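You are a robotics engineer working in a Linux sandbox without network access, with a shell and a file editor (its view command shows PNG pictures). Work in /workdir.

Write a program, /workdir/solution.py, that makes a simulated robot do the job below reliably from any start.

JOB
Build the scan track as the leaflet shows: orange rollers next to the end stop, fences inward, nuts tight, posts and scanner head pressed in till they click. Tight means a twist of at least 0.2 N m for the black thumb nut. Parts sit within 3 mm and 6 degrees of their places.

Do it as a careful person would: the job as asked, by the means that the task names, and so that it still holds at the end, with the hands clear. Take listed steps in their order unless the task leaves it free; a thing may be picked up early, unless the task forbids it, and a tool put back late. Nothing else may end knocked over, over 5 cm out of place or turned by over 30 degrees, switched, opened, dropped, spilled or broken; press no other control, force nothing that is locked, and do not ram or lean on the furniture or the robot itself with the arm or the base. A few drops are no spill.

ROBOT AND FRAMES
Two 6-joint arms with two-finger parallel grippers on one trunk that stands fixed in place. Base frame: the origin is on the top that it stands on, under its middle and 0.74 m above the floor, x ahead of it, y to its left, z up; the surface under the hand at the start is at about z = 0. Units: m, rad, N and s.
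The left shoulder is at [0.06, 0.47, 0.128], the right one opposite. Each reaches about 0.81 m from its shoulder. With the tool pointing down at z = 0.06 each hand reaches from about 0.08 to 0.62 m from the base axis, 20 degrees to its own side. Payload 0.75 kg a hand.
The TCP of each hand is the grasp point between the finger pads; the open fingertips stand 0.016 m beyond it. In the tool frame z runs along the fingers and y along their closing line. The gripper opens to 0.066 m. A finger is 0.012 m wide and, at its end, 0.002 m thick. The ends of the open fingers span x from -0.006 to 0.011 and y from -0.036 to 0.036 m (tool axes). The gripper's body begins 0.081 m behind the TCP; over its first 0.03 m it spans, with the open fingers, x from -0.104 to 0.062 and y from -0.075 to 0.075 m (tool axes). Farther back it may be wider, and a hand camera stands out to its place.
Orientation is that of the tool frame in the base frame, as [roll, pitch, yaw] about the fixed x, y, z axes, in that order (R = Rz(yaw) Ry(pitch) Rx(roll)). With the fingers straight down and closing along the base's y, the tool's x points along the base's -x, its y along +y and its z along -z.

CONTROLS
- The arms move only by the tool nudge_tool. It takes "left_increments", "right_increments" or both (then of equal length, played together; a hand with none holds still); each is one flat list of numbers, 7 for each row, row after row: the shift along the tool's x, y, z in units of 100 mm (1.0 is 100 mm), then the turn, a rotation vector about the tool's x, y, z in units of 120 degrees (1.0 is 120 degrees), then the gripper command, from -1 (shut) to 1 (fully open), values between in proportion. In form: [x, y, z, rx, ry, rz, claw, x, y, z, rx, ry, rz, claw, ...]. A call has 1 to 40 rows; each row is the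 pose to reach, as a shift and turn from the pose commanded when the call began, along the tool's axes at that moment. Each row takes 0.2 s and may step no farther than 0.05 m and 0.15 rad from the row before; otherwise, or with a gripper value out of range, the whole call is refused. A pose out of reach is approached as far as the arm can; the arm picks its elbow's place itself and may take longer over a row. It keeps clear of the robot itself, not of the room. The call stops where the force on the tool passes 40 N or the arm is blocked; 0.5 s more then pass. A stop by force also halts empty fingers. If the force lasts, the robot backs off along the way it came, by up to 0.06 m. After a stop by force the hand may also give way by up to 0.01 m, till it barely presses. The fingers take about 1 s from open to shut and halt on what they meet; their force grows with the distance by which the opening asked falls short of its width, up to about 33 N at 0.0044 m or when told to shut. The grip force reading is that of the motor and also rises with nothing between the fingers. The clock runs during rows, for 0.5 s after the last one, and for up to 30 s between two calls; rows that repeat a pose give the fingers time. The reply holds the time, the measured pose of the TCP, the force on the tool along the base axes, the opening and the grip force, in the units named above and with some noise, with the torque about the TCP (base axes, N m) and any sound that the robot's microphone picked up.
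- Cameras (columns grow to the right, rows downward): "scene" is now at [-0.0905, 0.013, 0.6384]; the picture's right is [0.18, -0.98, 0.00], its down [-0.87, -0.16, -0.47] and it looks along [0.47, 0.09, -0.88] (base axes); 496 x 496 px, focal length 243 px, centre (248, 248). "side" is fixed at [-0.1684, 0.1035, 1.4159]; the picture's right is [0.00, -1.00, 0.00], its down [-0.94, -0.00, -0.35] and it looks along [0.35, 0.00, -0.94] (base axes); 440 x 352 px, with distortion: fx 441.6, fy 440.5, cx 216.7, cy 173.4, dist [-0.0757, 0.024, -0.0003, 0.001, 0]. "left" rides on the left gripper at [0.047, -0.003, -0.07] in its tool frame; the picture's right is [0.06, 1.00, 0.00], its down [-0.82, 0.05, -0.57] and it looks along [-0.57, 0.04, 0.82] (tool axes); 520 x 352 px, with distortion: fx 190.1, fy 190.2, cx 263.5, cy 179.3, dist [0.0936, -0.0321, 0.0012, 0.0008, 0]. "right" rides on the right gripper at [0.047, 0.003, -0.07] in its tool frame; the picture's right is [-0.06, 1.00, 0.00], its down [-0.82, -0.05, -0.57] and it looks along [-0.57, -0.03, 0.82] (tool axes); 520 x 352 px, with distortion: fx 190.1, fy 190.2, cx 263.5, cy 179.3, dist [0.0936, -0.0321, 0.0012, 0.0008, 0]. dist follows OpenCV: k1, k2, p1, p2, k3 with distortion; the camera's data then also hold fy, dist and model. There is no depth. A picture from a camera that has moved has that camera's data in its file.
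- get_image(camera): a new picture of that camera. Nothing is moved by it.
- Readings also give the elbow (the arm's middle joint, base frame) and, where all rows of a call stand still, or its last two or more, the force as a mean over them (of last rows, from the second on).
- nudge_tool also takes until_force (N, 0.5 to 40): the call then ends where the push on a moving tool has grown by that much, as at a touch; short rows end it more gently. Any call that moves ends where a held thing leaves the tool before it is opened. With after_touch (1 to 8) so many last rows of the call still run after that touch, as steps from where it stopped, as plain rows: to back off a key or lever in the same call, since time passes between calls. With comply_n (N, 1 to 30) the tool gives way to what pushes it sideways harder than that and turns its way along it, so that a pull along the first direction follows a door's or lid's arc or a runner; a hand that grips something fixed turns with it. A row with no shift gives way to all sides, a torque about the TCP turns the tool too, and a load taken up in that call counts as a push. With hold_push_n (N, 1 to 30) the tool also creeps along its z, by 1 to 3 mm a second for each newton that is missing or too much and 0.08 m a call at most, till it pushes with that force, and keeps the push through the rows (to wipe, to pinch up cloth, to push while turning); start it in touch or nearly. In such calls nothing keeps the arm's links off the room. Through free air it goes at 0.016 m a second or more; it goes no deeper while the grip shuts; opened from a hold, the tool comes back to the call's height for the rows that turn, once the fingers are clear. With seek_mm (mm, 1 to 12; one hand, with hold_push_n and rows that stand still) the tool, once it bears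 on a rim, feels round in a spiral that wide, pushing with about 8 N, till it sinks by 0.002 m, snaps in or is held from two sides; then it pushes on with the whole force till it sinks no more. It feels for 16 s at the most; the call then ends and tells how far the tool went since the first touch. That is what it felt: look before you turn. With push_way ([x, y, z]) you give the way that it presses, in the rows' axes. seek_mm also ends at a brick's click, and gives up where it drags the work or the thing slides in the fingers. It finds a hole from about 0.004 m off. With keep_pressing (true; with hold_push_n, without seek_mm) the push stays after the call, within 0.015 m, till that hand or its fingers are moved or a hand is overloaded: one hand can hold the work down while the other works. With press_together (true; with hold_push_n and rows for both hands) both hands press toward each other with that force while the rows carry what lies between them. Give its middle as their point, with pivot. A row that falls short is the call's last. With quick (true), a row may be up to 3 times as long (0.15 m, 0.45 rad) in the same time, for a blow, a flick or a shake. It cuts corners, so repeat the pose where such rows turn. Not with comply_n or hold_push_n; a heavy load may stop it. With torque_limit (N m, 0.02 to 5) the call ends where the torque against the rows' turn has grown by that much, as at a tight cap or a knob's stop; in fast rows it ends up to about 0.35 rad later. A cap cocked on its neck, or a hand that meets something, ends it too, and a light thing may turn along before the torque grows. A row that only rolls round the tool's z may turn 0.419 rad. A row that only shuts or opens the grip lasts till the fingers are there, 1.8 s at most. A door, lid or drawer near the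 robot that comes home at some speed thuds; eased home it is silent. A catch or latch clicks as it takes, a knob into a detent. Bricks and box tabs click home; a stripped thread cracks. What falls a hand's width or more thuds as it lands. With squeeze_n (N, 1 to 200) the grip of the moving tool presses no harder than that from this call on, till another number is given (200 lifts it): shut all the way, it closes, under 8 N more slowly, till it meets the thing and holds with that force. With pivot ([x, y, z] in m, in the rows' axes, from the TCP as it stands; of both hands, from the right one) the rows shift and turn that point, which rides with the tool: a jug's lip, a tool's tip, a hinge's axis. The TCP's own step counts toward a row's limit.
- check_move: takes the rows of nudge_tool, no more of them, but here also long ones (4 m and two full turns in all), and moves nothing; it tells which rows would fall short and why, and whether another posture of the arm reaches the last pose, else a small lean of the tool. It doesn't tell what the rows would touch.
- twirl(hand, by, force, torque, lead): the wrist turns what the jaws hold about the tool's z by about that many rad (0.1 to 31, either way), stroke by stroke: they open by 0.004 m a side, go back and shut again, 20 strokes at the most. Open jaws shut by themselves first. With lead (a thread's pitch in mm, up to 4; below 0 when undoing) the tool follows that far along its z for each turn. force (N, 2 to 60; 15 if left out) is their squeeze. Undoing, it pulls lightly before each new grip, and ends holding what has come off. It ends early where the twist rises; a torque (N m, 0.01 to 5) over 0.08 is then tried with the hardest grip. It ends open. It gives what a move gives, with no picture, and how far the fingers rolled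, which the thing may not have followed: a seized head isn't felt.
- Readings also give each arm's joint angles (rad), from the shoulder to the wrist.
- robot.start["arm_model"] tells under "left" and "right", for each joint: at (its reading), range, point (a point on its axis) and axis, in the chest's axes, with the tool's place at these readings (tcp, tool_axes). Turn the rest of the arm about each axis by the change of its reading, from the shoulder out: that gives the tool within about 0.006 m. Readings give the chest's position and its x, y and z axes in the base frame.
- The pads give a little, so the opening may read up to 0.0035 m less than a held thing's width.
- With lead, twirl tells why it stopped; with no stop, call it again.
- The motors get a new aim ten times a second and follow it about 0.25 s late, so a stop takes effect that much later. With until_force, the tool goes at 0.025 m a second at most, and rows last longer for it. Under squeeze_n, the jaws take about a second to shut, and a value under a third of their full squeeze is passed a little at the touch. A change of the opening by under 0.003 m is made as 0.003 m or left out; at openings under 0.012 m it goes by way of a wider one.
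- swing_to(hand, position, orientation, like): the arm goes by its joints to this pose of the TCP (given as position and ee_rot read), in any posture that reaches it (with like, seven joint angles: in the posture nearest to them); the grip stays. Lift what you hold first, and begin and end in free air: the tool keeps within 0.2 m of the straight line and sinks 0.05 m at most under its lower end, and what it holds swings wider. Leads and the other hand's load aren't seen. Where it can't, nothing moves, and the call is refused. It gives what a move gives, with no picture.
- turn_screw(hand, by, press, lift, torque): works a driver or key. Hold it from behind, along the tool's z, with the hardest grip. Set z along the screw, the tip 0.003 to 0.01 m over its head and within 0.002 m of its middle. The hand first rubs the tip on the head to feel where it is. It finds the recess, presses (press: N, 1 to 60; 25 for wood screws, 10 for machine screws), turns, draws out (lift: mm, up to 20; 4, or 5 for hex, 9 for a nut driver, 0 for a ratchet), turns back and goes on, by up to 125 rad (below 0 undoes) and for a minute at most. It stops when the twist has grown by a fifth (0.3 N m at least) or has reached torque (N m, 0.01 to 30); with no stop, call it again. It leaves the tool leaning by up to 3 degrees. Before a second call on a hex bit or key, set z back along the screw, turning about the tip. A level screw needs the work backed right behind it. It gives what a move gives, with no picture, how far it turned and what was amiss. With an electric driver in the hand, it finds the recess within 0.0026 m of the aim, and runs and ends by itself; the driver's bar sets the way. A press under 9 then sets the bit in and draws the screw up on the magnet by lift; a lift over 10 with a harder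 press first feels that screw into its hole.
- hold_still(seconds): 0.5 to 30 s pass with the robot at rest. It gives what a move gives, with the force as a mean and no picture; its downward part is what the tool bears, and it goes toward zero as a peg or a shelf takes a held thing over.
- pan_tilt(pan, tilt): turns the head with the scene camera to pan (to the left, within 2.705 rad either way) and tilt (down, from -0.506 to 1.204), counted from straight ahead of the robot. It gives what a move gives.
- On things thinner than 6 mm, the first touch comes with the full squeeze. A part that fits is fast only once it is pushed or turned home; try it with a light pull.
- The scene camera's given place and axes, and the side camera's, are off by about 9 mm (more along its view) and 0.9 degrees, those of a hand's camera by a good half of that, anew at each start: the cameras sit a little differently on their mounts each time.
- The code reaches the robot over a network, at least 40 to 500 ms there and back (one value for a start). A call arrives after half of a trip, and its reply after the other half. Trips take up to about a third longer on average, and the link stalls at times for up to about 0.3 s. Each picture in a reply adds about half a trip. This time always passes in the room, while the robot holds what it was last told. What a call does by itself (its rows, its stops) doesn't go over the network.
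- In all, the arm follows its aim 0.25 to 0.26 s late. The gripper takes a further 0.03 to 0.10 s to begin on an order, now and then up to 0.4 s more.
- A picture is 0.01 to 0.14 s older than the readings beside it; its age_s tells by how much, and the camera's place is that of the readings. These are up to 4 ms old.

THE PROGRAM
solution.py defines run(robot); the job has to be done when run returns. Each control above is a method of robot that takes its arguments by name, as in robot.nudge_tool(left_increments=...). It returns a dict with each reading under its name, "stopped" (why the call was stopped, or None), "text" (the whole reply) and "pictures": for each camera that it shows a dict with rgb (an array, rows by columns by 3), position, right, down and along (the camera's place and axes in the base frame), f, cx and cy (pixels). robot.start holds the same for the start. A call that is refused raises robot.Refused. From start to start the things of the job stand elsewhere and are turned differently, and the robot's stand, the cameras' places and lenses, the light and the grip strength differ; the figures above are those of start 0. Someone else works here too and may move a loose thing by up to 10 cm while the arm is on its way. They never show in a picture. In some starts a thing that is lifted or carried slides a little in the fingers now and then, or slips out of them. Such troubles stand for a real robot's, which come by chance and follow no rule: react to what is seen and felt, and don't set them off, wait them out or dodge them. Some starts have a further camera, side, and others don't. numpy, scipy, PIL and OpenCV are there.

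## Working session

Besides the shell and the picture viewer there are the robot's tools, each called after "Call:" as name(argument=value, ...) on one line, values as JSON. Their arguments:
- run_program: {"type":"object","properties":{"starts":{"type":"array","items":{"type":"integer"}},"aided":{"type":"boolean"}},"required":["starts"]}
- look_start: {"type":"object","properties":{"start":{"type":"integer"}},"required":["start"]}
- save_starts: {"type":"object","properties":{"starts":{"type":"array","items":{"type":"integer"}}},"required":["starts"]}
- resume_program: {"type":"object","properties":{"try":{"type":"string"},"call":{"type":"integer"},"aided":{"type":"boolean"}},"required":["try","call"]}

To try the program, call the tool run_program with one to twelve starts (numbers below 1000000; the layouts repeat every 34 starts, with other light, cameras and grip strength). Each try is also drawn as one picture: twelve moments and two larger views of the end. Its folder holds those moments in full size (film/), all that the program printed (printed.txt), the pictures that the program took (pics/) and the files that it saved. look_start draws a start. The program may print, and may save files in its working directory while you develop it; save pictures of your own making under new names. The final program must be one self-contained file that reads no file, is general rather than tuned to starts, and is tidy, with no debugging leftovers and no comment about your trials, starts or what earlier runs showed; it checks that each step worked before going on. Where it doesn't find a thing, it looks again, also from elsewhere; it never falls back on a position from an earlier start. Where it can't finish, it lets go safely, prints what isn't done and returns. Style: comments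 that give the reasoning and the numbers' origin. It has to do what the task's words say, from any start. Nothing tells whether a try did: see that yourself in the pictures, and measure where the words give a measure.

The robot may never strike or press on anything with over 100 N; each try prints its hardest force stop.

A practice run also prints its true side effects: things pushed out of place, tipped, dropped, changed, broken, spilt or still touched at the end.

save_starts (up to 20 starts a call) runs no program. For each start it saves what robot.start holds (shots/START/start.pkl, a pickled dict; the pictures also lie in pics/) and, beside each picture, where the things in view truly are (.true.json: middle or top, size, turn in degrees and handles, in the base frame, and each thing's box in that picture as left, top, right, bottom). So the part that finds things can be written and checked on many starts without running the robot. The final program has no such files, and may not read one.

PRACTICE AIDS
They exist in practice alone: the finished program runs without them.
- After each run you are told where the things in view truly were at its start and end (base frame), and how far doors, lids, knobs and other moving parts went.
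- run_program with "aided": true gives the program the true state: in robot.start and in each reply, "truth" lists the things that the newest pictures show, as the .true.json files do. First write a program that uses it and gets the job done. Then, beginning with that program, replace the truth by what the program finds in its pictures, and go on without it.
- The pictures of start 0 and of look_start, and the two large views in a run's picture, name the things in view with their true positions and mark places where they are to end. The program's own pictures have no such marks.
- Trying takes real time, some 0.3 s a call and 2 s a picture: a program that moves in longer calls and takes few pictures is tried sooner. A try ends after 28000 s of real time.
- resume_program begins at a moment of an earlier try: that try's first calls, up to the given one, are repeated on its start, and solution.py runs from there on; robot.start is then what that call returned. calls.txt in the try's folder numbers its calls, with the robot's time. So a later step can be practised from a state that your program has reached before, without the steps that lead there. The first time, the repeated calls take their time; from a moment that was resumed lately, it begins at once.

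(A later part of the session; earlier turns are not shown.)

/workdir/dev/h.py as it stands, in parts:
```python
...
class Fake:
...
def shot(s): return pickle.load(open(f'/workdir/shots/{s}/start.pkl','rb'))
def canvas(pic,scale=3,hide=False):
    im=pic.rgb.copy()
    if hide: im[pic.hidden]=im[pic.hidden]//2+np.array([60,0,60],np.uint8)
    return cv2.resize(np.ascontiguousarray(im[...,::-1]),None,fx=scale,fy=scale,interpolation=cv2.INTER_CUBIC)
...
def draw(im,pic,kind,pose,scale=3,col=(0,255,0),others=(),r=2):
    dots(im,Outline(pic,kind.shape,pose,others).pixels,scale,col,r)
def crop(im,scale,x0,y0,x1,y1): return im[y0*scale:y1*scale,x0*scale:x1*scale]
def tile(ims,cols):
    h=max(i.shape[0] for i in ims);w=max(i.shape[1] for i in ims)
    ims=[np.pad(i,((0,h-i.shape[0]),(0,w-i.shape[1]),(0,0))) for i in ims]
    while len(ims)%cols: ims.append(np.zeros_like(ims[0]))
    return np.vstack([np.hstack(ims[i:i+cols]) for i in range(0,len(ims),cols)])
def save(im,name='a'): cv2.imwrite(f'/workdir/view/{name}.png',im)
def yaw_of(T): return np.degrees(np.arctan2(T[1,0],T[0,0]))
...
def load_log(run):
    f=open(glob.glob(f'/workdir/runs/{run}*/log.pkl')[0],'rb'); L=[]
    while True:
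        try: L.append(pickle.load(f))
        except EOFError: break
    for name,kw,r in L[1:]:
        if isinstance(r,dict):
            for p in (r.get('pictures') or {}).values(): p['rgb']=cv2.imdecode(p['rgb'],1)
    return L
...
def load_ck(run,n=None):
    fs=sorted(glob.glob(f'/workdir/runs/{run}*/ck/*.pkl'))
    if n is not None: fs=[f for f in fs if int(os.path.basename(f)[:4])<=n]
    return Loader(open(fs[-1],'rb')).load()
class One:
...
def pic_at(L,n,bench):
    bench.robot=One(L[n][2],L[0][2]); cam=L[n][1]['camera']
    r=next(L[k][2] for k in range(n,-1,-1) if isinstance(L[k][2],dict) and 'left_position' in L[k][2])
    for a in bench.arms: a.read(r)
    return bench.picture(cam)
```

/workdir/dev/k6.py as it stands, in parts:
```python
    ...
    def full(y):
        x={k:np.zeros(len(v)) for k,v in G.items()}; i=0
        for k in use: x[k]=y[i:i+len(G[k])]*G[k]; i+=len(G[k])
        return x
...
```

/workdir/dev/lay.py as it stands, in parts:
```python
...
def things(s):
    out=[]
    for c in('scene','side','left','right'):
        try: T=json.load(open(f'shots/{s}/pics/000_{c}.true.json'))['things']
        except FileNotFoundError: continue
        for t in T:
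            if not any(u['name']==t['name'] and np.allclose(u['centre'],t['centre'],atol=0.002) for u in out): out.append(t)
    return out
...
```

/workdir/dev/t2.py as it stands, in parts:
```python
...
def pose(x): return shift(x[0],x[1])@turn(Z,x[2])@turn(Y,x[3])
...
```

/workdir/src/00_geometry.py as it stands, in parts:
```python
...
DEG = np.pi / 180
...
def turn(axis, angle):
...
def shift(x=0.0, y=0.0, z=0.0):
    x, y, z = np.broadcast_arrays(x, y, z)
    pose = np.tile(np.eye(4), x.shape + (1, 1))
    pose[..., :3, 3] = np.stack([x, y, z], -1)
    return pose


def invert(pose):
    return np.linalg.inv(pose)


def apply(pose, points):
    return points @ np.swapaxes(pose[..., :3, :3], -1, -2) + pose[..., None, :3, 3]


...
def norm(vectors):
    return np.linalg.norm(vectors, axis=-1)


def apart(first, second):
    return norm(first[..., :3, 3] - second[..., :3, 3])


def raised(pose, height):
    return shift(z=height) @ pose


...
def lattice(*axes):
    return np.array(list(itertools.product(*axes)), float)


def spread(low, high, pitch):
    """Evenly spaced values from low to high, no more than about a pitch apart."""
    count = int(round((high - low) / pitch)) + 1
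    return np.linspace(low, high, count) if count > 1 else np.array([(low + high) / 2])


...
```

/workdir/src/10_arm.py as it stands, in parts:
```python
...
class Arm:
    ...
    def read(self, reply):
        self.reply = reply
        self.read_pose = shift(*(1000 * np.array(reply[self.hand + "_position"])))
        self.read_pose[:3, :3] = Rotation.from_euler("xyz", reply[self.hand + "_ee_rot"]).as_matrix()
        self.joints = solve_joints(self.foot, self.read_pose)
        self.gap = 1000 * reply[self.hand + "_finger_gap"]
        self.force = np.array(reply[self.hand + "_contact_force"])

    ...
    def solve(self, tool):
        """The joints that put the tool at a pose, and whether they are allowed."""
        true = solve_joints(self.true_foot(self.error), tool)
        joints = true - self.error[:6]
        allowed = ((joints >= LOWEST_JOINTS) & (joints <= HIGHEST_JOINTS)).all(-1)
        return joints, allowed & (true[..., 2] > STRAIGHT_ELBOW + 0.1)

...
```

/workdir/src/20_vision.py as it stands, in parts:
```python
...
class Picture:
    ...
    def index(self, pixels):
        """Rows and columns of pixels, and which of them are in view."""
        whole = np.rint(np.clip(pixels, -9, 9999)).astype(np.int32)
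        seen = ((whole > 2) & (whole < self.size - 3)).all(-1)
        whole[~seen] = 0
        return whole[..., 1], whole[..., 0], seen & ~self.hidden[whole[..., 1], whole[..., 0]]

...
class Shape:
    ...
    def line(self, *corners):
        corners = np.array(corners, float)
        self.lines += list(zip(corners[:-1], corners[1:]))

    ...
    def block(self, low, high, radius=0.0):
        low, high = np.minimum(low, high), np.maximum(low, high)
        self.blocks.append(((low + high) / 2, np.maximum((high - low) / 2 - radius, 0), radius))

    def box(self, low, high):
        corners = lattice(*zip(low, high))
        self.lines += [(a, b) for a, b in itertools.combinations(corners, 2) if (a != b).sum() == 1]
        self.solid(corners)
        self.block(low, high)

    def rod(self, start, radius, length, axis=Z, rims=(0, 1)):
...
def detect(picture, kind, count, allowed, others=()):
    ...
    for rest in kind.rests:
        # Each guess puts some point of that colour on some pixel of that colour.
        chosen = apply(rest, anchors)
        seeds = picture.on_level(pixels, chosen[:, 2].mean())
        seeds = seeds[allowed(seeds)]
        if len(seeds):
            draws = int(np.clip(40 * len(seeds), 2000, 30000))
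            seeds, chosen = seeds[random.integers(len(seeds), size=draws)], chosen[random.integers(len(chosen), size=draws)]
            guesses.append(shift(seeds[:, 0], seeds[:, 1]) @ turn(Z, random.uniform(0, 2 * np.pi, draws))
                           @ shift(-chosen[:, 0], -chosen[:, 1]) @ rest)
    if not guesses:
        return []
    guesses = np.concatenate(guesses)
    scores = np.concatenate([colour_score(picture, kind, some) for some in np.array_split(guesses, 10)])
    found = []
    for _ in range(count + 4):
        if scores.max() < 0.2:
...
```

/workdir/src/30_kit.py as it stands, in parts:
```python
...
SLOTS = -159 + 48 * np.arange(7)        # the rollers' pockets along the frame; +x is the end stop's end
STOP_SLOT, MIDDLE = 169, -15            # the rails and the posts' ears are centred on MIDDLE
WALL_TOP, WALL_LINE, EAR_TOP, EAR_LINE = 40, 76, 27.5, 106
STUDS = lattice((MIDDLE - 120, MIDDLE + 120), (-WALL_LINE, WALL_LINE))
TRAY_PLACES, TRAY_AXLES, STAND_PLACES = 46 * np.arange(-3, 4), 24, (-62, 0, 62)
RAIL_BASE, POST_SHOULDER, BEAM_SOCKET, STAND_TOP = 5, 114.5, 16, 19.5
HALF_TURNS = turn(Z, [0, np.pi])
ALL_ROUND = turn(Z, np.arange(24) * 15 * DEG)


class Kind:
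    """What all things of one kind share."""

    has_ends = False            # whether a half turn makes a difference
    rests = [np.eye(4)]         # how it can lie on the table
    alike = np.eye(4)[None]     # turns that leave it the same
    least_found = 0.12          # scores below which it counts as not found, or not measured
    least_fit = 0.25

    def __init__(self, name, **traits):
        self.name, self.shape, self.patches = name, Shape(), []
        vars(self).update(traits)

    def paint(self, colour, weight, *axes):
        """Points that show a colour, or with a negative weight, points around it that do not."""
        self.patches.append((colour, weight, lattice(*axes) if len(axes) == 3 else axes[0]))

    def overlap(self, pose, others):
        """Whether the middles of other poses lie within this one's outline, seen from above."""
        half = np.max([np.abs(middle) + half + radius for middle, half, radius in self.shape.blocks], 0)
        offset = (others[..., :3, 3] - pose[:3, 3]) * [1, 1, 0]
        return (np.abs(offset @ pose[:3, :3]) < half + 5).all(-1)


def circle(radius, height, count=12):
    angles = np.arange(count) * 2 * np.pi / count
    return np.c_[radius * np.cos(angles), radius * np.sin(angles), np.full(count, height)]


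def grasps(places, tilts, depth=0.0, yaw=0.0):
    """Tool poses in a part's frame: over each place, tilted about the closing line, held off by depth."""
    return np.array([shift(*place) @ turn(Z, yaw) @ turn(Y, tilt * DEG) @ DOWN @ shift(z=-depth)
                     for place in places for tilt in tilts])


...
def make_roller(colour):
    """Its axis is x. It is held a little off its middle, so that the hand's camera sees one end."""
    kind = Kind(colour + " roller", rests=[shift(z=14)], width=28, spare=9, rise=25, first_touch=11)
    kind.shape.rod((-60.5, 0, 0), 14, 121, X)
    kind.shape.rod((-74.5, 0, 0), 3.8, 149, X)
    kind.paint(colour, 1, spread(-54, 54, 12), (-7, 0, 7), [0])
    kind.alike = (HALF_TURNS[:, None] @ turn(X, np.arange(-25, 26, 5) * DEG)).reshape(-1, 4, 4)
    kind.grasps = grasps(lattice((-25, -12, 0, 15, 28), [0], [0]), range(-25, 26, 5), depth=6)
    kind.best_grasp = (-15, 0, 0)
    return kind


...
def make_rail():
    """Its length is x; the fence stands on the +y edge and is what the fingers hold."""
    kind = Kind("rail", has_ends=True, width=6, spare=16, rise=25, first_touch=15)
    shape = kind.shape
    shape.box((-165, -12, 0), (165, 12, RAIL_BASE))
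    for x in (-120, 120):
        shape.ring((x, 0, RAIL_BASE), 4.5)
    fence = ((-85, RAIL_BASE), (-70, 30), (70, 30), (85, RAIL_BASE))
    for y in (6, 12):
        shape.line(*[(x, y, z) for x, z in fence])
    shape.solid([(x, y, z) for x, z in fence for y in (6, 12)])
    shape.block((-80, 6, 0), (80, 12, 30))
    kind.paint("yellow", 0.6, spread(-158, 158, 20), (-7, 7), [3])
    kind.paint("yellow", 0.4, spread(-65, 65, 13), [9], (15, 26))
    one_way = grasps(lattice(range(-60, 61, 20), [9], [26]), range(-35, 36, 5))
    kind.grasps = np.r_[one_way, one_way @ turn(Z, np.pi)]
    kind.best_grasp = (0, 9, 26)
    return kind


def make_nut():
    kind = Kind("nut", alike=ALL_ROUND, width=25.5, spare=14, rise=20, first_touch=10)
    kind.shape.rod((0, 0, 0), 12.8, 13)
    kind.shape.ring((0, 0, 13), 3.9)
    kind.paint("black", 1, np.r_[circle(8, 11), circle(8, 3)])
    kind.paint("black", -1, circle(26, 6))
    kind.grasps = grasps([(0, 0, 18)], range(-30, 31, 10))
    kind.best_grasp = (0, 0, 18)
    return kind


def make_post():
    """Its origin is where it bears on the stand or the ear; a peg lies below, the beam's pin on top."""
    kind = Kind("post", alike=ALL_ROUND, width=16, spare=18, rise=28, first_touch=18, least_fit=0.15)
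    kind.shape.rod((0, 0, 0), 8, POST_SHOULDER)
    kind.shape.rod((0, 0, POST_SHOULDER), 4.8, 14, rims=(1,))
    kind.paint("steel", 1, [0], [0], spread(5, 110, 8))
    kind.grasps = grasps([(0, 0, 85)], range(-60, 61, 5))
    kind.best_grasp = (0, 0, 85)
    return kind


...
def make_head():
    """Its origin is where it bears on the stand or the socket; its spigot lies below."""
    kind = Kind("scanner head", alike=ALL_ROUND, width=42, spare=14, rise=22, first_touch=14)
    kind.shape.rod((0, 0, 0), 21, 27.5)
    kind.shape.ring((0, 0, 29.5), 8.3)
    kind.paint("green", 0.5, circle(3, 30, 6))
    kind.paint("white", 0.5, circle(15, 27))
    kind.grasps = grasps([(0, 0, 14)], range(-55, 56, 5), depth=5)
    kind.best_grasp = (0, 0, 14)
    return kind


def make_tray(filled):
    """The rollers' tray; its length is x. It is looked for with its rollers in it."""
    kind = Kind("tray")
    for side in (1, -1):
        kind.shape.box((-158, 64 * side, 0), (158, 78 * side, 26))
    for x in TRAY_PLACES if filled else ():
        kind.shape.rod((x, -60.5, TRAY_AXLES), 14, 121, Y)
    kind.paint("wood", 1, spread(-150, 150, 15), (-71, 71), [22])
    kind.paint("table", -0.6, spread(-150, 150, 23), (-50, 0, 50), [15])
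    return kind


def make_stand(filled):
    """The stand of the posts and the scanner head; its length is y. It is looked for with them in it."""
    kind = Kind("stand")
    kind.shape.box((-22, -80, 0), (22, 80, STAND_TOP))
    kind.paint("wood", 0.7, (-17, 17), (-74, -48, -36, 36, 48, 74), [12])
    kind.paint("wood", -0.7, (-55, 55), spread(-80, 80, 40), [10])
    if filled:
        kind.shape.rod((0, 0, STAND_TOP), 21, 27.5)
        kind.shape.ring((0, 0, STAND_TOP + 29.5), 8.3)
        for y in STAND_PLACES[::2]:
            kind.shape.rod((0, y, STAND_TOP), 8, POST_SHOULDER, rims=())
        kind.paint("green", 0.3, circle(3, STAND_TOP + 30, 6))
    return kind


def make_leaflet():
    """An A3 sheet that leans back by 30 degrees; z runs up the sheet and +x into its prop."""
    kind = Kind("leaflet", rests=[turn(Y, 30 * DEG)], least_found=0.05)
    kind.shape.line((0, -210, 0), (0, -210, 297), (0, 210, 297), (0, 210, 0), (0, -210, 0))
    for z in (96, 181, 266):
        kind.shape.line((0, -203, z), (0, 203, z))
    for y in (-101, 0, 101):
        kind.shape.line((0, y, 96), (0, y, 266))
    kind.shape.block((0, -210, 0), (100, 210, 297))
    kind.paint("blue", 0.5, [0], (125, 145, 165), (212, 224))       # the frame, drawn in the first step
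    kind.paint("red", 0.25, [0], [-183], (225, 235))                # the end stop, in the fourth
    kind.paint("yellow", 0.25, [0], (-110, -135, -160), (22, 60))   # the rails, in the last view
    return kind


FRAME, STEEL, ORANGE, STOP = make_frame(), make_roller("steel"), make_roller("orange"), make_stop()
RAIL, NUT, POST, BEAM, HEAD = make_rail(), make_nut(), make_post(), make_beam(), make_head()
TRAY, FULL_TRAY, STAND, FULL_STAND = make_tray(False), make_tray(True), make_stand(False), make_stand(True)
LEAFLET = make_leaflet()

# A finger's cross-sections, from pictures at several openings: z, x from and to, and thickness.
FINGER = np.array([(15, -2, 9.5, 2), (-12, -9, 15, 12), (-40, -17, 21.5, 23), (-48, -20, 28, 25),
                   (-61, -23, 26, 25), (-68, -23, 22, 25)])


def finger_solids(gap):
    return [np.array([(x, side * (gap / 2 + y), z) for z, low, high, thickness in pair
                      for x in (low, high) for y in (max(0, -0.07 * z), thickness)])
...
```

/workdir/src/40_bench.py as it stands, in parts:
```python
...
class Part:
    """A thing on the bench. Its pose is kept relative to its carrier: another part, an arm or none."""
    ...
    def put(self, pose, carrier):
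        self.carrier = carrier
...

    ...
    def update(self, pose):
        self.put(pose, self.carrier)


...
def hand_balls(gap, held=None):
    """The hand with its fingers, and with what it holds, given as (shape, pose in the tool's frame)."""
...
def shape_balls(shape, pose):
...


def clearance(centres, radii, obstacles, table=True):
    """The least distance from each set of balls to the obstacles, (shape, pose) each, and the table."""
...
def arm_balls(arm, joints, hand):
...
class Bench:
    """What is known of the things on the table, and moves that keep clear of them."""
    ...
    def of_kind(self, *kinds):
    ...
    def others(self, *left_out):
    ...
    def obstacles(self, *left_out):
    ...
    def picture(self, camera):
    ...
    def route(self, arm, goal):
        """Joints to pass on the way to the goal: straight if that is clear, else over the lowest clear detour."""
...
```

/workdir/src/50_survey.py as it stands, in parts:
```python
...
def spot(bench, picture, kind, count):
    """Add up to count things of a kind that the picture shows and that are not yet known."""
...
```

View /workdir/view/a.png

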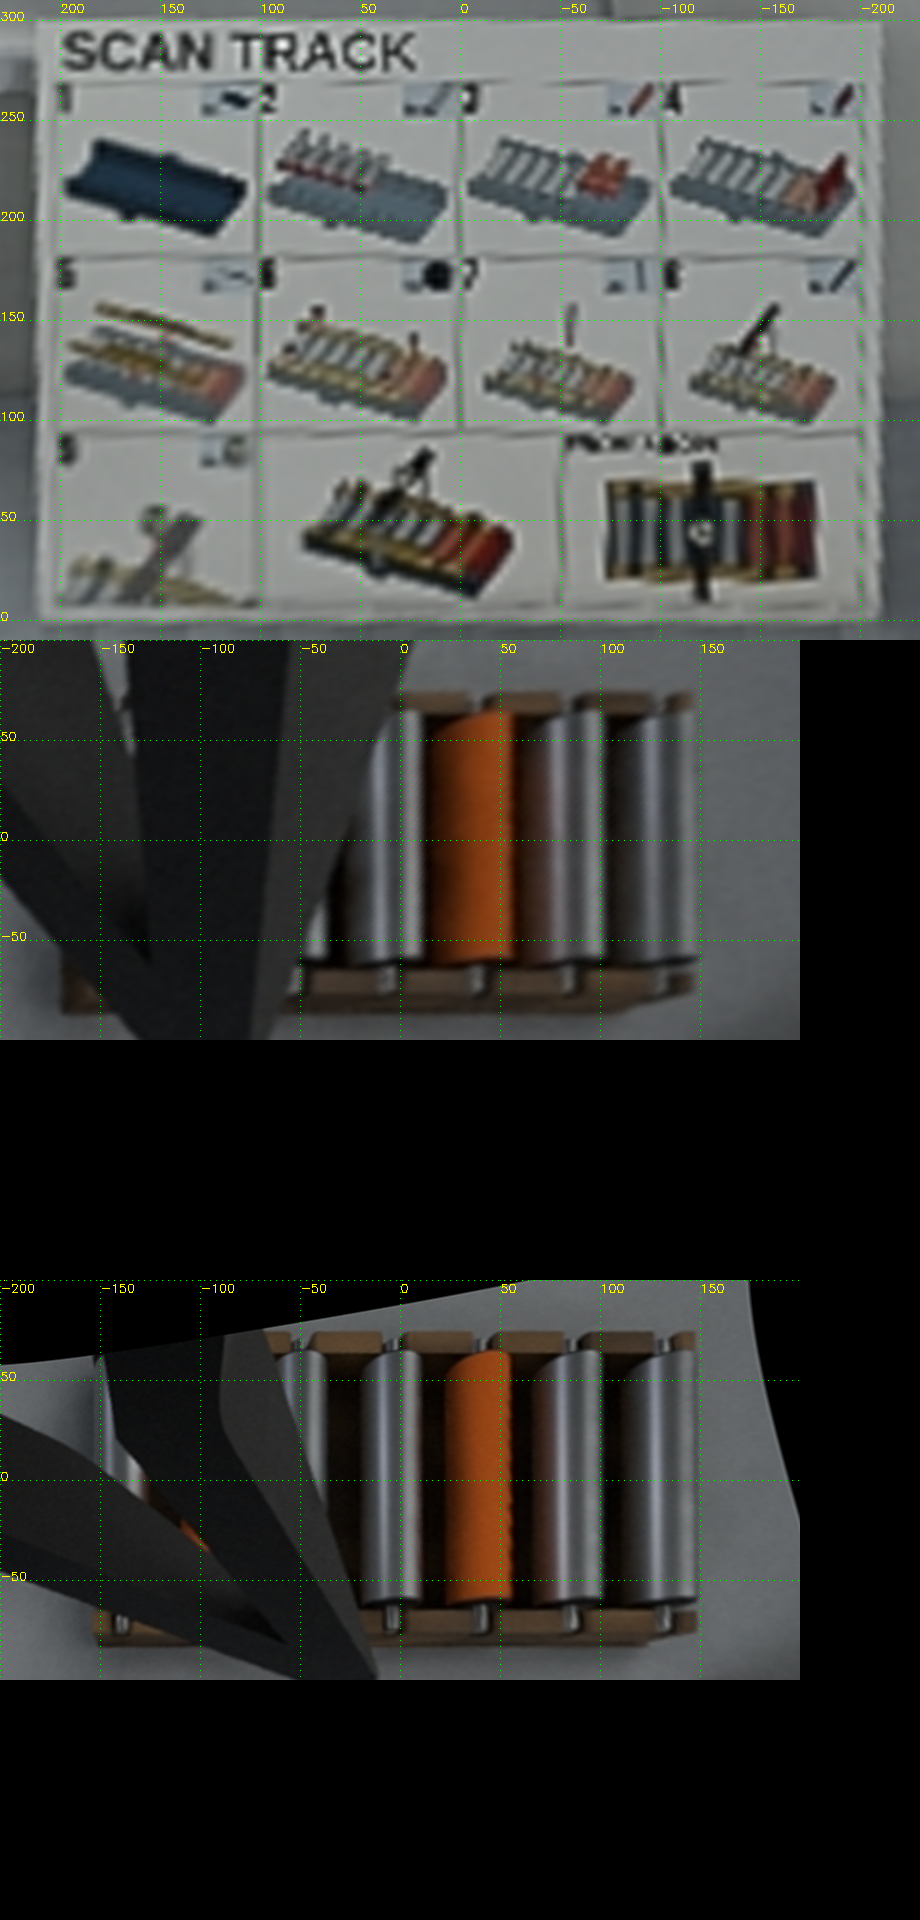

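```bash
cd /workdir && python3 - <<'EOF'
p='/workdir/src/30_kit.py'; s=open(p).read()
a=s.index('    def overlap(self'); b=s.index('def circle(')
s=s[:a]+'''    def overlap(self, pose, others):
        """Whether the origins of other poses lie within this one's outline, seen from above."""
        corners = np.array([middle + side * (half + radius + 5) for middle, half, radius in self.shape.blocks for side in (1, -1)])
        offset = (others[..., :3, 3] - pose[:3, 3]) * [1, 1, 0] @ pose[:3, :3]
        return ((offset > corners.min(0)) & (offset < corners.max(0))).all(-1)


'''+s[b:]
a=s.index('    kind = Kind("tray")'); b=s.index('def make_stand')
s=s[:a]+'''    kind = Kind("tray")
    for side in (1, -1):
        kind.shape.box((-152, 64 * side, 0), (152, 74 * side, 27))
    kind.shape.box((-152, -64, 0), (152, 64, 4))
    for x in TRAY_PLACES if filled else ():
        kind.shape.rod((x, -60.5, TRAY_AXLES), 14, 121, Y)
    kind.paint("wood", 0.7, spread(-146, 146, 15), (-70, 70), [22])
    kind.paint("wood", 0.3, (-148, 148), (-70, 70), (8, 22))
    kind.paint("wood", -0.4, (-166, 166), (-70, 70), [14])
    kind.paint("table", -0.6, spread(-140, 140, 23), (-50, 0, 50), [15])
    return kind


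'''+s[b:]
a=s.index('    kind = Kind("leaflet"'); b=s.index('FRAME, STEEL, ORANGE, STOP =')
s=s[:a]+'''    kind = Kind("leaflet", rests=[turn(Y, 30.5 * DEG)], most_turned=0.7, least_found=0.1)
    kind.shape.line((0, -210, 0), (0, -210, 297), (0, 210, 297), (0, 210, 0), (0, -210, 0))
    for z in (95, 181, 266):
        kind.shape.line((0, -202, z), (0, 202, z))
    for y in (-101, 0, 101):
        kind.shape.line((0, y, 95), (0, y, 266))
    kind.shape.block((0, -210, 0), (100, 210, 297))
    # The frame as drawn in the first step, bare paper around it, and the red end in three later views.
    kind.paint("blue", 0.5, np.array([(0, y, 216 + 0.25 * (y - 150) + z) for y in range(120, 181, 15) for z in (-8, 8)]))
    kind.paint("blue", -0.5, [0], (120, 150, 180), (176, 280))
    kind.paint("red", 0.5, np.array([(0, -185, 218), (0, -187, 226), (0, -16, 34), (0, -8, 26), (0, -170, 35), (0, -170, 55)]))
    return kind


'''+s[b:]
s=s.replace('''    least_found = 0.12 ''','''    most_turned = np.pi         # how far it may be turned from the base's axes
    least_found = 0.12 ''')
open(p,'w').write(s)
p='/workdir/src/20_vision.py'; s=open(p).read()
s=s.replace("turn(Z, random.uniform(0, 2 * np.pi, draws))","turn(Z, random.uniform(-1, 1, draws) * kind.most_turned)")
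open(p,'w').write(s)
EOF
cat > dev/t_det.py <<'EOF'
from h import *
def evalu(tag,b,pic,T,im=None):
    b.parts=[]
    for k,n in((FRAME,1),(LEAFLET,1),(TRAY,1),(STAND,1),(RAIL,2),(STOP,1),(BEAM,1),(NUT,4)): spot(b,pic,k,n)
    F=b.of_kind(FRAME)[0]; out=[]
    ref=[t for t in T if 'frame' in t['name']][0]; C=shift(*(1000*np.array(ref['centre'][:2])))@turn(Z,ref['yaw']*DEG)@invert(F.pose)
    out.append('frame dyaw %.0f'%yaw_of(C))
    for k,name in((ORANGE,'brake'),(RAIL,'rail'),(STOP,'end stop'),(BEAM,'beam'),(NUT,'nut')):
        tr=[t for t in T if name in t['name']]; e=[]
        for t in tr:
            P=[C@p.pose for p in b.of_kind(k)]; 
            if not P: e.append('-'); continue
            q=min(P,key=lambda q:norm(q[:2,3]-1000*np.array(t['centre'][:2]))); d=norm(q[:2,3]-1000*np.array(t['centre'][:2]))
            e.append('%.0f'%d+('/%.0f'%((yaw_of(q)-t['yaw']+180)%360-180) if k is RAIL else ''))
        out.append(name+' '+','.join(e))
    for k in(STAND,LEAFLET): out.append(k.name+' '+' '.join('%.0f,%.0f,%.0f'%(*(C@p.pose)[:2,3],yaw_of(C@p.pose)) for p in b.of_kind(k)))
    print(tag,' | '.join(out),flush=True)
    if im is not None:
        for p in b.parts: draw(im,pic,p.kind,p.pose,3,r=1)
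ims=[]
for a in sys.argv[1:]:
    if '_' in a:
        L=load_log(a); b=load_ck(a,60); n=next(k for k in range(50,70) if L[k][0]=='get_image'); pic=pic_at(L,n,b); s=int(a.split('start')[1])
    else:
        s=int(a); st=shot(s); b=Bench(Fake(st)); b.robot=One(st); pic=b.picture('scene')
    im=canvas(pic,3); evalu(a,b,pic,things(s%34),im); ims.append(crop(im,3,60,60,420,280))
save(tile(ims[:4],1))
EOF
python3 dev/t_det.py 009_start0 009_start23 009_start19 009_start2
```

```text
009_start0 frame dyaw -0 | brake 2,2 | rail 5/-1,6/-1 | end stop 7 | beam 4 | nut 3,4,4,5 | stand 465,-179,179 | leaflet 588,123,-1
009_start23 frame dyaw 0 | brake 1,1 | rail 4/0,6/1 | end stop 9 | beam 2 | nut 4,2,3,1 | stand 468,-378,0 | leaflet 588,-67,-1
009_start19 frame dyaw -1 | brake 3,3 | rail 5/-0,5/-0 | end stop 7 | beam 2 | nut 2,2,1,4 | stand 416,-131,-2 | leaflet 540,179,-1
009_start2 frame dyaw 172 | brake 596,641 | rail 425/176,464/175 | end stop 1041 | beam 891 | nut 411,517,438,503 | stand 127,291,172 | leaflet -35,1,171
```

```bash
cd /workdir && sed -i "s#runs/{run}\*/#runs/{run}/#g" dev/h.py && (OMP_NUM_THREADS=1 python3 dev/t_det.py 009_start2 $(seq 0 16) > /tmp/a.txt 2>&1 & OMP_NUM_THREADS=1 python3 dev/t_det.py $(seq 17 33) > /tmp/b.txt 2>&1; wait; cat /tmp/a.txt /tmp/b.txt)
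```

```text
009_start2 frame dyaw 0 | brake 5,5 | rail 4/1,6/-0 | end stop 7 | beam 5 | nut 2,3,2,3 | stand 469,-376,2 | leaflet 594,-65,-2
0 frame dyaw 1 | brake 7,7 | rail 9/-0,12/-1 | end stop 12 | beam 6 | nut 6,5,6,7 | stand 462,-177,179 | leaflet 585,117,1
1 frame dyaw 1 | brake 25,36 | rail 8/-0,13/1 | end stop - | beam 25 | nut 20,20,15,14 | stand 467,482,-88 | leaflet 620,232,2
2 frame dyaw -0 | brake 4,4 | rail 6/0,8/-1 | end stop 25 | beam 9 | nut 4,6,4,5 | stand 464,-373,-179 | leaflet 592,-64,-3
3 frame dyaw 1 | brake 6,6 | rail 6/-0,8/-0 | end stop 7 | beam 5 | nut 7,1,5,4 | stand 415,-276,-179 | leaflet 
4 frame dyaw 0 | brake 9,9 | rail 10/-1,14/-1 | end stop - | beam 12 | nut 6,7,8,10 | stand 462,-323,179 | leaflet 
5 frame dyaw 0 | brake 1,1 | rail 2/0,14/1 | end stop - | beam 14 | nut 2,6,4,4 | stand 476,-286,-178 | leaflet 
6 frame dyaw 1 | brake 5,5 | rail 81/3,82/-1 | end stop 117 | beam 6 | nut 6,7,7,6 | stand 467,-284,0 | leaflet 
7 frame dyaw 1 | brake 8,9 | rail 55/9,6/5 | end stop - | beam 9 | nut 9,9,3,7 | stand 473,-335,180 | leaflet 
8 frame dyaw 0 | brake 11,11 | rail 5/-0,6/0 | end stop 18 | beam 10 | nut 114,7,7,8 | stand 376,-384,-179 | leaflet 502,-71,-2
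9 frame dyaw -0 | brake 1,2 | rail 5/-0,63/9 | end stop 3 | beam 3 | nut 125,3,4,2 | stand 368,-330,-180 | leaflet 
10 frame dyaw 1 | brake 2,2 | rail 3/0,4/1 | end stop 20 | beam 3 | nut 2,1,2,2 | stand 421,-181,179 | leaflet 
11 frame dyaw 0 | brake 3,4 | rail 5/-1,14/10 | end stop - | beam 5 | nut 3,3,6,6 | stand 420,-234,177 | leaflet 
12 frame dyaw 1 | brake 1,1 | rail 4/-1,6/-1 | end stop 12 | beam 7 | nut 188,178,7,7 | stand 363,-325,179 | leaflet 
13 frame dyaw -1 | brake 2,2 | rail 6/-0,7/-1 | end stop 20 | beam 7 | nut 6,3,5,5 | stand 415,-226,-1 | leaflet 
14 frame dyaw -0 | brake 2,2 | rail 42/-1,7/-4 | end stop 7 | beam 5 | nut 3,5,2,3 | stand 467,-381,178 | leaflet 
15 frame dyaw 0 | brake 2,2 | rail 2/1,49/-165 | end stop 30 | beam 8 | nut 3,5,4,4 | stand 424,-333,-2 | leaflet 
16 frame dyaw -1 | brake 4,3 | rail 2/-0,2/0 | end stop 23 | beam 12 | nut 5,6,5,9 | stand 470,-186,-179 | leaflet 604,128,-3
17 frame dyaw -1 | brake 2,2 | rail 4/1,2/1 | end stop - | beam 5 | nut 2,4,1,2 | stand 476,-285,-0 | leaflet 
18 frame dyaw -0 | brake 1,1 | rail 52/-4,6/-2 | end stop 13 | beam 5 | nut 1,3,3,6 | stand 414,-377,-178 | leaflet 
19 frame dyaw 0 | brake 21,19 | rail 14/0,16/-0 | end stop - | beam 14 | nut 7,7,11,14 | stand 435,-141,174 | leaflet 570,182,-2
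20 frame dyaw 0 | brake 1,1 | rail 3/1,69/-19 | end stop 11 | beam 8 | nut 5,5,2,5 | stand 471,-335,180 | leaflet 
21 frame dyaw -0 | brake 2,2 | rail 4/-1,4/-1 | end stop 5 | beam 6 | nut 5,5,4,5 | stand 414,-330,-1 | leaflet 
22 frame dyaw 0 | brake 3,3 | rail 77/-7,23/-3 | end stop - | beam 27 | nut 18,14,15,20 | stand 472,-351,179 | leaflet 
23 frame dyaw 0 | brake 14,14 | rail 5/-0,4/0 | end stop 10 | beam 4 | nut 1,1,3,3 | stand 474,-382,-180 | leaflet 606,-71,-3
24 frame dyaw -0 | brake 3,4 | rail 10/-2,39/-174 | end stop 42 | beam 16 | nut 5,6,8,10 | stand 457,-178,-2 | leaflet 
25 frame dyaw 0 | brake 5,5 | rail 6/0,4/-0 | end stop - | beam 3 | nut 5,4,5,3 | stand 420,-182,-180 | leaflet 
26 frame dyaw -0 | brake 3,3 | rail 48/-171,19/-8 | end stop 303 | beam 5 | nut 3,4,3,4 | stand 470,-284,178 | leaflet 
27 frame dyaw 0 | brake 1,1 | rail 1/-0,1/0 | end stop - | beam 2 | nut 3,3,3,3 | stand 468,-382,1 | leaflet 596,-65,-1
28 frame dyaw 1 | brake 3,3 | rail 1/1,2/1 | end stop 9 | beam 9 | nut 6,9,3,7 | stand 425,-382,1 | leaflet 543,-65,-2
29 frame dyaw -1 | brake 1,1 | rail 1/0,10/5 | end stop - | beam 2 | nut 4,3,2,2 | stand 421,-232,180 | leaflet 
30 frame dyaw -1 | brake 6,7 | rail 41/0,44/-19 | end stop - | beam 4 | nut 1,4,2,5 | stand 472,-282,180 | leaflet 
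31 frame dyaw -0 | brake 5,5 | rail 95/-178,88/-176 | end stop - | beam 9 | nut 3,5,2,6 | stand 465,-276,-175 | leaflet 
32 frame dyaw -0 | brake 21,21 | rail 15/-14,67/-15 | end stop 46 | beam 22 | nut 26,26,23,26 | stand 449,-385,1 | leaflet 
33 frame dyaw 1 | brake 12,11 | rail 15/1,16/-0 | end stop - | beam 10 | nut 4,6,6,9 | stand 460,-245,178 | leaflet 579,85,1
```

```bash
cd /workdir && cat > src/45_plan.py <<'EOF'


# ---------------------------------------------------------------------------------- planning

STAND_OFF = 60          # the hand looks from this far behind its grasp
HOVER = 18              # and carries a part to this height over its first touch
RELAY_COST = 10         # what setting a part down on the way is worth, in the costs below


class Site:
    """What it costs one arm to hold a part at some poses: by pose, grasp, and turn that leaves the part alike."""

    def __init__(self, bench, arm, part, poses, wanted=slice(None)):
        self.arm, self.kind, self.obstacles = arm, part.kind, bench.obstacles(part)
        self.poses = np.reshape(poses, (-1, 4, 4))
        self.costs = np.full((len(self.poses), len(self.kind.grasps), len(self.kind.alike)), np.inf)
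        self.checked = np.zeros(self.costs.shape, bool)
        tools = self.poses[:, None, None] @ self.kind.alike @ self.kind.grasps[wanted, None]
        joints, allowed = arm.solve(self.stations(tools))
        # Upright tools, bent elbows and wrists with room to roll are best. Costs of 1 are slight.
        costs = ((np.arccos(np.clip(-tools[..., 2, 2], -1, 1)) / self.kind.easy_tilt) ** 2
                 + (np.maximum(0.85 - joints[..., 2].min(0), 0) / 0.2) ** 2
                 + (np.maximum(np.abs(joints[0, ..., 5]) - 2.0, 0) / 0.6) ** 2)
        self.costs[:, wanted] = np.where(allowed.all(0), costs, np.inf)

    def stations(self, tools):
        return np.array([tools, raised(tools, self.kind.first_touch + HOVER), tools @ shift(z=-STAND_OFF)])

    def usable(self):
        return np.isfinite(self.costs).any((0, 2))

    def best_pose(self, place, grasp):
        place %= len(self.poses)
        return self.poses[place] @ self.kind.alike[self.costs[place, grasp].argmin()]

    def check(self, place, grasp):
        """Add the cost of being near other things, which is slow to reckon. True if it was known already."""
        index = place % len(self.poses), grasp, self.costs[place % len(self.poses), grasp].argmin()
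        if self.checked[index]:
            return True
        tool = self.best_pose(place, grasp) @ self.kind.grasps[grasp]
        joints, _ = self.arm.solve(tool @ shift(z=np.array([0, -12, -30, -STAND_OFF])))
        centres, radii = arm_balls(self.arm, joints, hand_balls(self.kind.width + self.kind.spare))
        room = clearance(centres, radii, self.obstacles).min()
        self.costs[index] += np.inf if room < 1 else (max(8 - room, 0) / 3) ** 2
        self.checked[index] = True
        return False


class Move:
    """One arm's way to carry a part: the grasp, and the part's poses at both ends, turned to suit."""

    def __init__(self, cost, start, end, place, grasp):
        self.cost, self.arm, self.grasp = cost, start.arm, start.kind.grasps[grasp]
        self.start, self.end = start.best_pose(place, grasp), end.best_pose(place, grasp)
        self.place, self.final = place, True


def cheapest(kind, *stages, extra=0.0):
    """The first move of the best plan. Each stage lists a pair of sites for each arm; stages share a place."""
    liking = (norm(kind.grasps[:, :3, 3] - kind.best_grasp) / 30) ** 2
    while True:
        totals = [np.array([start.costs.min(2) + end.costs.min(2) + liking for start, end in stage]) for stage in stages]
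        sums = extra + sum(total.min((0, 2)) for total in totals)
        place = sums.argmin()
        if sums[place] == np.inf:
            return None
        choices = [np.unravel_index(total[:, place].argmin(), total[:, place].shape) for total in totals]
        if all([site.check(place, grasp) for stage, (arm, grasp) in zip(stages, choices) for site in stage[arm]]):
            return Move(sums[place], *stages[0][choices[0][0]], place, choices[0][1])


def shelves(bench, part):
    """Free places to set a part down for another grasp: their poses, costs and carriers."""
    kind, frame = part.kind, bench.of_kind(FRAME)[0]
    places = [(frame.pose @ pose, 1.0, frame) for pose in kind.shelves]
    if kind.table_cost is not None:
        yaws = np.arange(0, 360 if kind.has_ends else 1 if kind is NUT else 180, 30) * DEG
        places += [(shift(x, y) @ turn(Z, yaw) @ kind.rests[0], kind.table_cost, None)
                   for x, y, yaw in lattice(range(110, 520, 25), range(-275, 276, 25), yaws)]
    if not places:
        return places
    poses, outline = np.array([place[0] for place in places]), shape_balls(kind.shape, np.eye(4))
    outline = outline[::1 + len(outline) // 60]
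    frame_aside, everything = bench.obstacles(part, frame), bench.obstacles(part)
    free = []
    for (pose, cost, carrier), centres in zip(places, apply(poses, outline[:, :3])):
        if carrier and clearance(centres, outline[:, 3], frame_aside, table=False) > -1.5:
            free.append((pose, cost, carrier))
    on_table = np.array([place[2] is None for place in places])
    room = clearance(apply(poses[on_table], outline[:, :3]), outline[:, 3], everything, table=False)
    free += [(pose, kind.table_cost + (max(35 - gap, 0) / 15) ** 2, None) for pose, gap in zip(poses[on_table], room) if gap > 10]
    return sorted(free, key=lambda place: place[1])[:400]


def plan(bench, part, seat):
    """The next move that brings a part to its seat: straight there, or to a place from which it goes on."""
    frame = bench.of_kind(FRAME)[0]
    starts = [Site(bench, arm, part, part.pose) for arm in bench.arms]
    ends = [Site(bench, arm, part, frame.pose @ seat) for arm in bench.arms]
    move = cheapest(part.kind, list(zip(starts, ends)))
    if move:
        move.carrier = frame
    places = shelves(bench, part) if not move or move.cost > RELAY_COST else []
    if places:
        poses, costs, carriers = zip(*places)
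        middles = [Site(bench, arm, part, poses, start.usable() | end.usable())
                   for arm, start, end in zip(bench.arms, starts, ends)]
        relay = cheapest(part.kind, list(zip(starts, middles)), list(zip(middles, ends)), extra=RELAY_COST + np.array(costs))
        if relay and (not move or relay.cost < move.cost):
            move = relay
            move.carrier, move.final = carriers[relay.place], False
    return move
EOF
python3 - <<'EOF'
p='/workdir/src/30_kit.py'; s=open(p).read()
import re
s=re.sub(r", rise=\d+","",s)
s=s.replace('''    least_found = 0.12 ''','''    easy_tilt = 20 * DEG        # a tilt of the tool that does little harm
    shelves, table_cost = [], 0.0       # places on the frame to set it down at; what the table costs, if it will do
    least_found = 0.12 ''')
s=s.replace('''    kind.best_grasp = (-15, 0, 0)
''','''    kind.best_grasp = (-15, 0, 6)
    kind.shelves, kind.table_cost = ROLLER_SEATS, 15.0      # on the table it might roll away
''')
s=s.replace("range(-25, 26, 5), depth=6)","range(-30, 31, 5), depth=6)").replace("turn(X, np.arange(-25, 26, 5) * DEG)","turn(X, np.arange(-40, 41, 5) * DEG)")
s=s.replace('''    kind.best_grasp = (0, 9, 26)
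''','''    kind.best_grasp = (0, 9, 26)
    kind.shelves = shift(MIDDLE - 8, [-20, 0, 20], AXLES + 14)[:, None] @ HALF_TURNS       # along the rollers' tops
    kind.shelves = kind.shelves.reshape(-1, 4, 4)
''')
s=s.replace('Kind("post", alike=ALL_ROUND,','Kind("post", alike=ALL_ROUND, table_cost=None,').replace('Kind("scanner head", alike=ALL_ROUND,','Kind("scanner head", alike=ALL_ROUND, table_cost=None,')
s=s.replace('Kind("nut", alike=ALL_ROUND,','Kind("nut", alike=ALL_ROUND, easy_tilt=3 * DEG,').replace("grasps([(0, 0, 18)], range(-30, 31, 10))","grasps([(0, 0, 18)], (-30, -20, -10, -4, 0, 4, 10, 20, 30))")
s=s.replace("WALL_TOP, WALL_LINE, EAR_TOP, EAR_LINE = 40, 76, 27.5, 106","WALL_TOP, WALL_LINE, EAR_TOP, EAR_LINE, AXLES = 40, 76, 27.5, 106, 33")
s=s.replace('''ALL_ROUND = turn(Z, np.arange(24) * 15 * DEG)
''','''ALL_ROUND = turn(Z, np.arange(24) * 15 * DEG)
ROLLER_SEATS = shift(SLOTS, 0, AXLES) @ turn(Z, np.pi / 2)
''')
s=s.replace('''LEAFLET = make_leaflet()
''','''LEAFLET = make_leaflet()

# The leaflet's steps in its order: each kind with its seats on the frame. A rail's fence faces inward.
BEAM_SEAT = shift(MIDDLE, 0, EAR_TOP + POST_SHOULDER) @ turn(Z, np.pi / 2)
STEPS = ((STEEL, ROLLER_SEATS[:5]), (ORANGE, ROLLER_SEATS[5:]), (STOP, [shift(STOP_SLOT, 0, 2)]),
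         (RAIL, shift(MIDDLE, [-WALL_LINE, WALL_LINE], WALL_TOP) @ HALF_TURNS),
         (NUT, shift(*STUDS.T, WALL_TOP + RAIL_BASE)), (POST, shift(MIDDLE, [-EAR_LINE, EAR_LINE], EAR_TOP)),
         (BEAM, [BEAM_SEAT]), (HEAD, [BEAM_SEAT @ shift(z=BEAM_SOCKET)]))
''')
open(p,'w').write(s)
EOF
cat >> dev/h.py <<'EOF'
def true_bench(s):
    b=Bench(Fake(shot(s))); T=things(s); P=lambda t,z=0:shift(*(1000*np.array(t['centre'][:2])),z)@turn(Z,t['yaw']*DEG)
    for a in b.arms: a.error[8]=-5; a.joints=a.parking.copy()
    g=lambda n:[t for t in T if n in t['name']]
    b.parts.append(Part(FRAME,P(g('frame')[0])))
    ro=np.array([t['centre'][:2] for t in g('roller')])*1000; tray=Part(TRAY,shift(ro[:,0].min()+138,ro[0,1])); b.parts.append(tray)
    for t in g('roller'): b.parts.append(Part(ORANGE if 'brake' in t['name'] else STEEL,shift(*(1000*np.array(t['centre'])))@turn(Z,np.pi/2),None,tray))
    st=Part(STAND,shift(ro[:,0].min()+193,ro[0,1]-620)); b.parts.append(st)
    for y in STAND_PLACES: b.parts.append(Part(POST if y else HEAD,st.pose@shift(0,y,STAND_TOP),None,st))
    for k,n in((STOP,'end stop'),(RAIL,'rail'),(BEAM,'beam'),(NUT,'nut')):
        for t in g(n): b.parts.append(Part(k,P(t)))
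    b.parts.append(Part(LEAFLET,shift(ro[:,0].min()+320,max(ro[0,1]-315,-68))@turn(Y,30.5*DEG)))
    return b
EOF
cat > dev/t_plan.py <<'EOF'
from h import *
def tilt(T): return np.degrees(np.arccos(-T[2,2]))
for s in map(int,sys.argv[1:]):
    b=true_bench(s); F=b.of_kind(FRAME)[0]; out=[]; t0=time.time()
    for kind,seats in STEPS:
        loose=[p for p in b.of_kind(kind)]; mid=np.mean([p.pose for p in loose],0); o=[]
        for seat in sorted(seats,key=lambda S:-apart(F.pose@S,mid)):
            ms=[(plan(b,p,seat),p) for p in loose]; ms=[m for m in ms if m[0]]
            if not ms: o.append('FAIL'); loose.pop().put(F.pose@seat,F); continue
            m,p=min(ms,key=lambda m:m[0].cost); txt=''
            for _ in range(4):
                a=m.arm; txt+='%s%.0f'%(a.hand[0].upper(),m.cost)+('(%.0f,%.0f)'%(tilt(m.start@m.grasp),tilt(m.end@m.grasp)) if m.cost>4 else '')
                try:
                    a.joints=a.parking.copy(); a.gap=a.opening=66; j=a.solve(m.start@m.grasp@shift(z=-STAND_OFF))[0]; b.route(a,j)
                    a.joints=a.solve(raised(m.start@m.grasp,kind.first_touch+HOVER))[0]; a.gap=a.opening=kind.width; p.carrier=a; p.local=invert(m.grasp)
                    b.route(a,a.solve(raised(m.end@m.grasp,kind.first_touch+HOVER))[0])
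                except Trouble: txt+='NOWAY'
                p.put(m.end if not m.final else F.pose@seat,m.carrier)
                if kind in(STEEL,ORANGE): p.update(p.pose@kind.alike[(p.pose@kind.alike)[:,2,2].argmax()])
                if m.final: break
                txt+='>' if m.carrier else '>t>'; m=plan(b,p,seat)
                if not m: txt+='FAIL'; break
            o.append(txt); loose.remove(p)
        out.append(kind.name[:3]+' '+' '.join(o))
    print(s,' | '.join(out),'%.0fs'%(time.time()-t0),flush=True)
EOF
export OMP_NUM_THREADS=1; time python3 dev/t_plan.py 0 32
```

```text
0 ste L0 L0 L0 L0 L0 | ora L0 L0 | end R11(10,10)>t>L0NOWAY | rai L1 L1 | nut L3 L5(0,0) R18(0,0)>t>L3 R18(0,0)>t>L3 | pos L13(50,50) R1 | bea R12(40,40) | sca R12(45,45) 197s
Still running in the background as job /tmp/bash_jobs.1000/7e06fe43043c (pid 2849).
```

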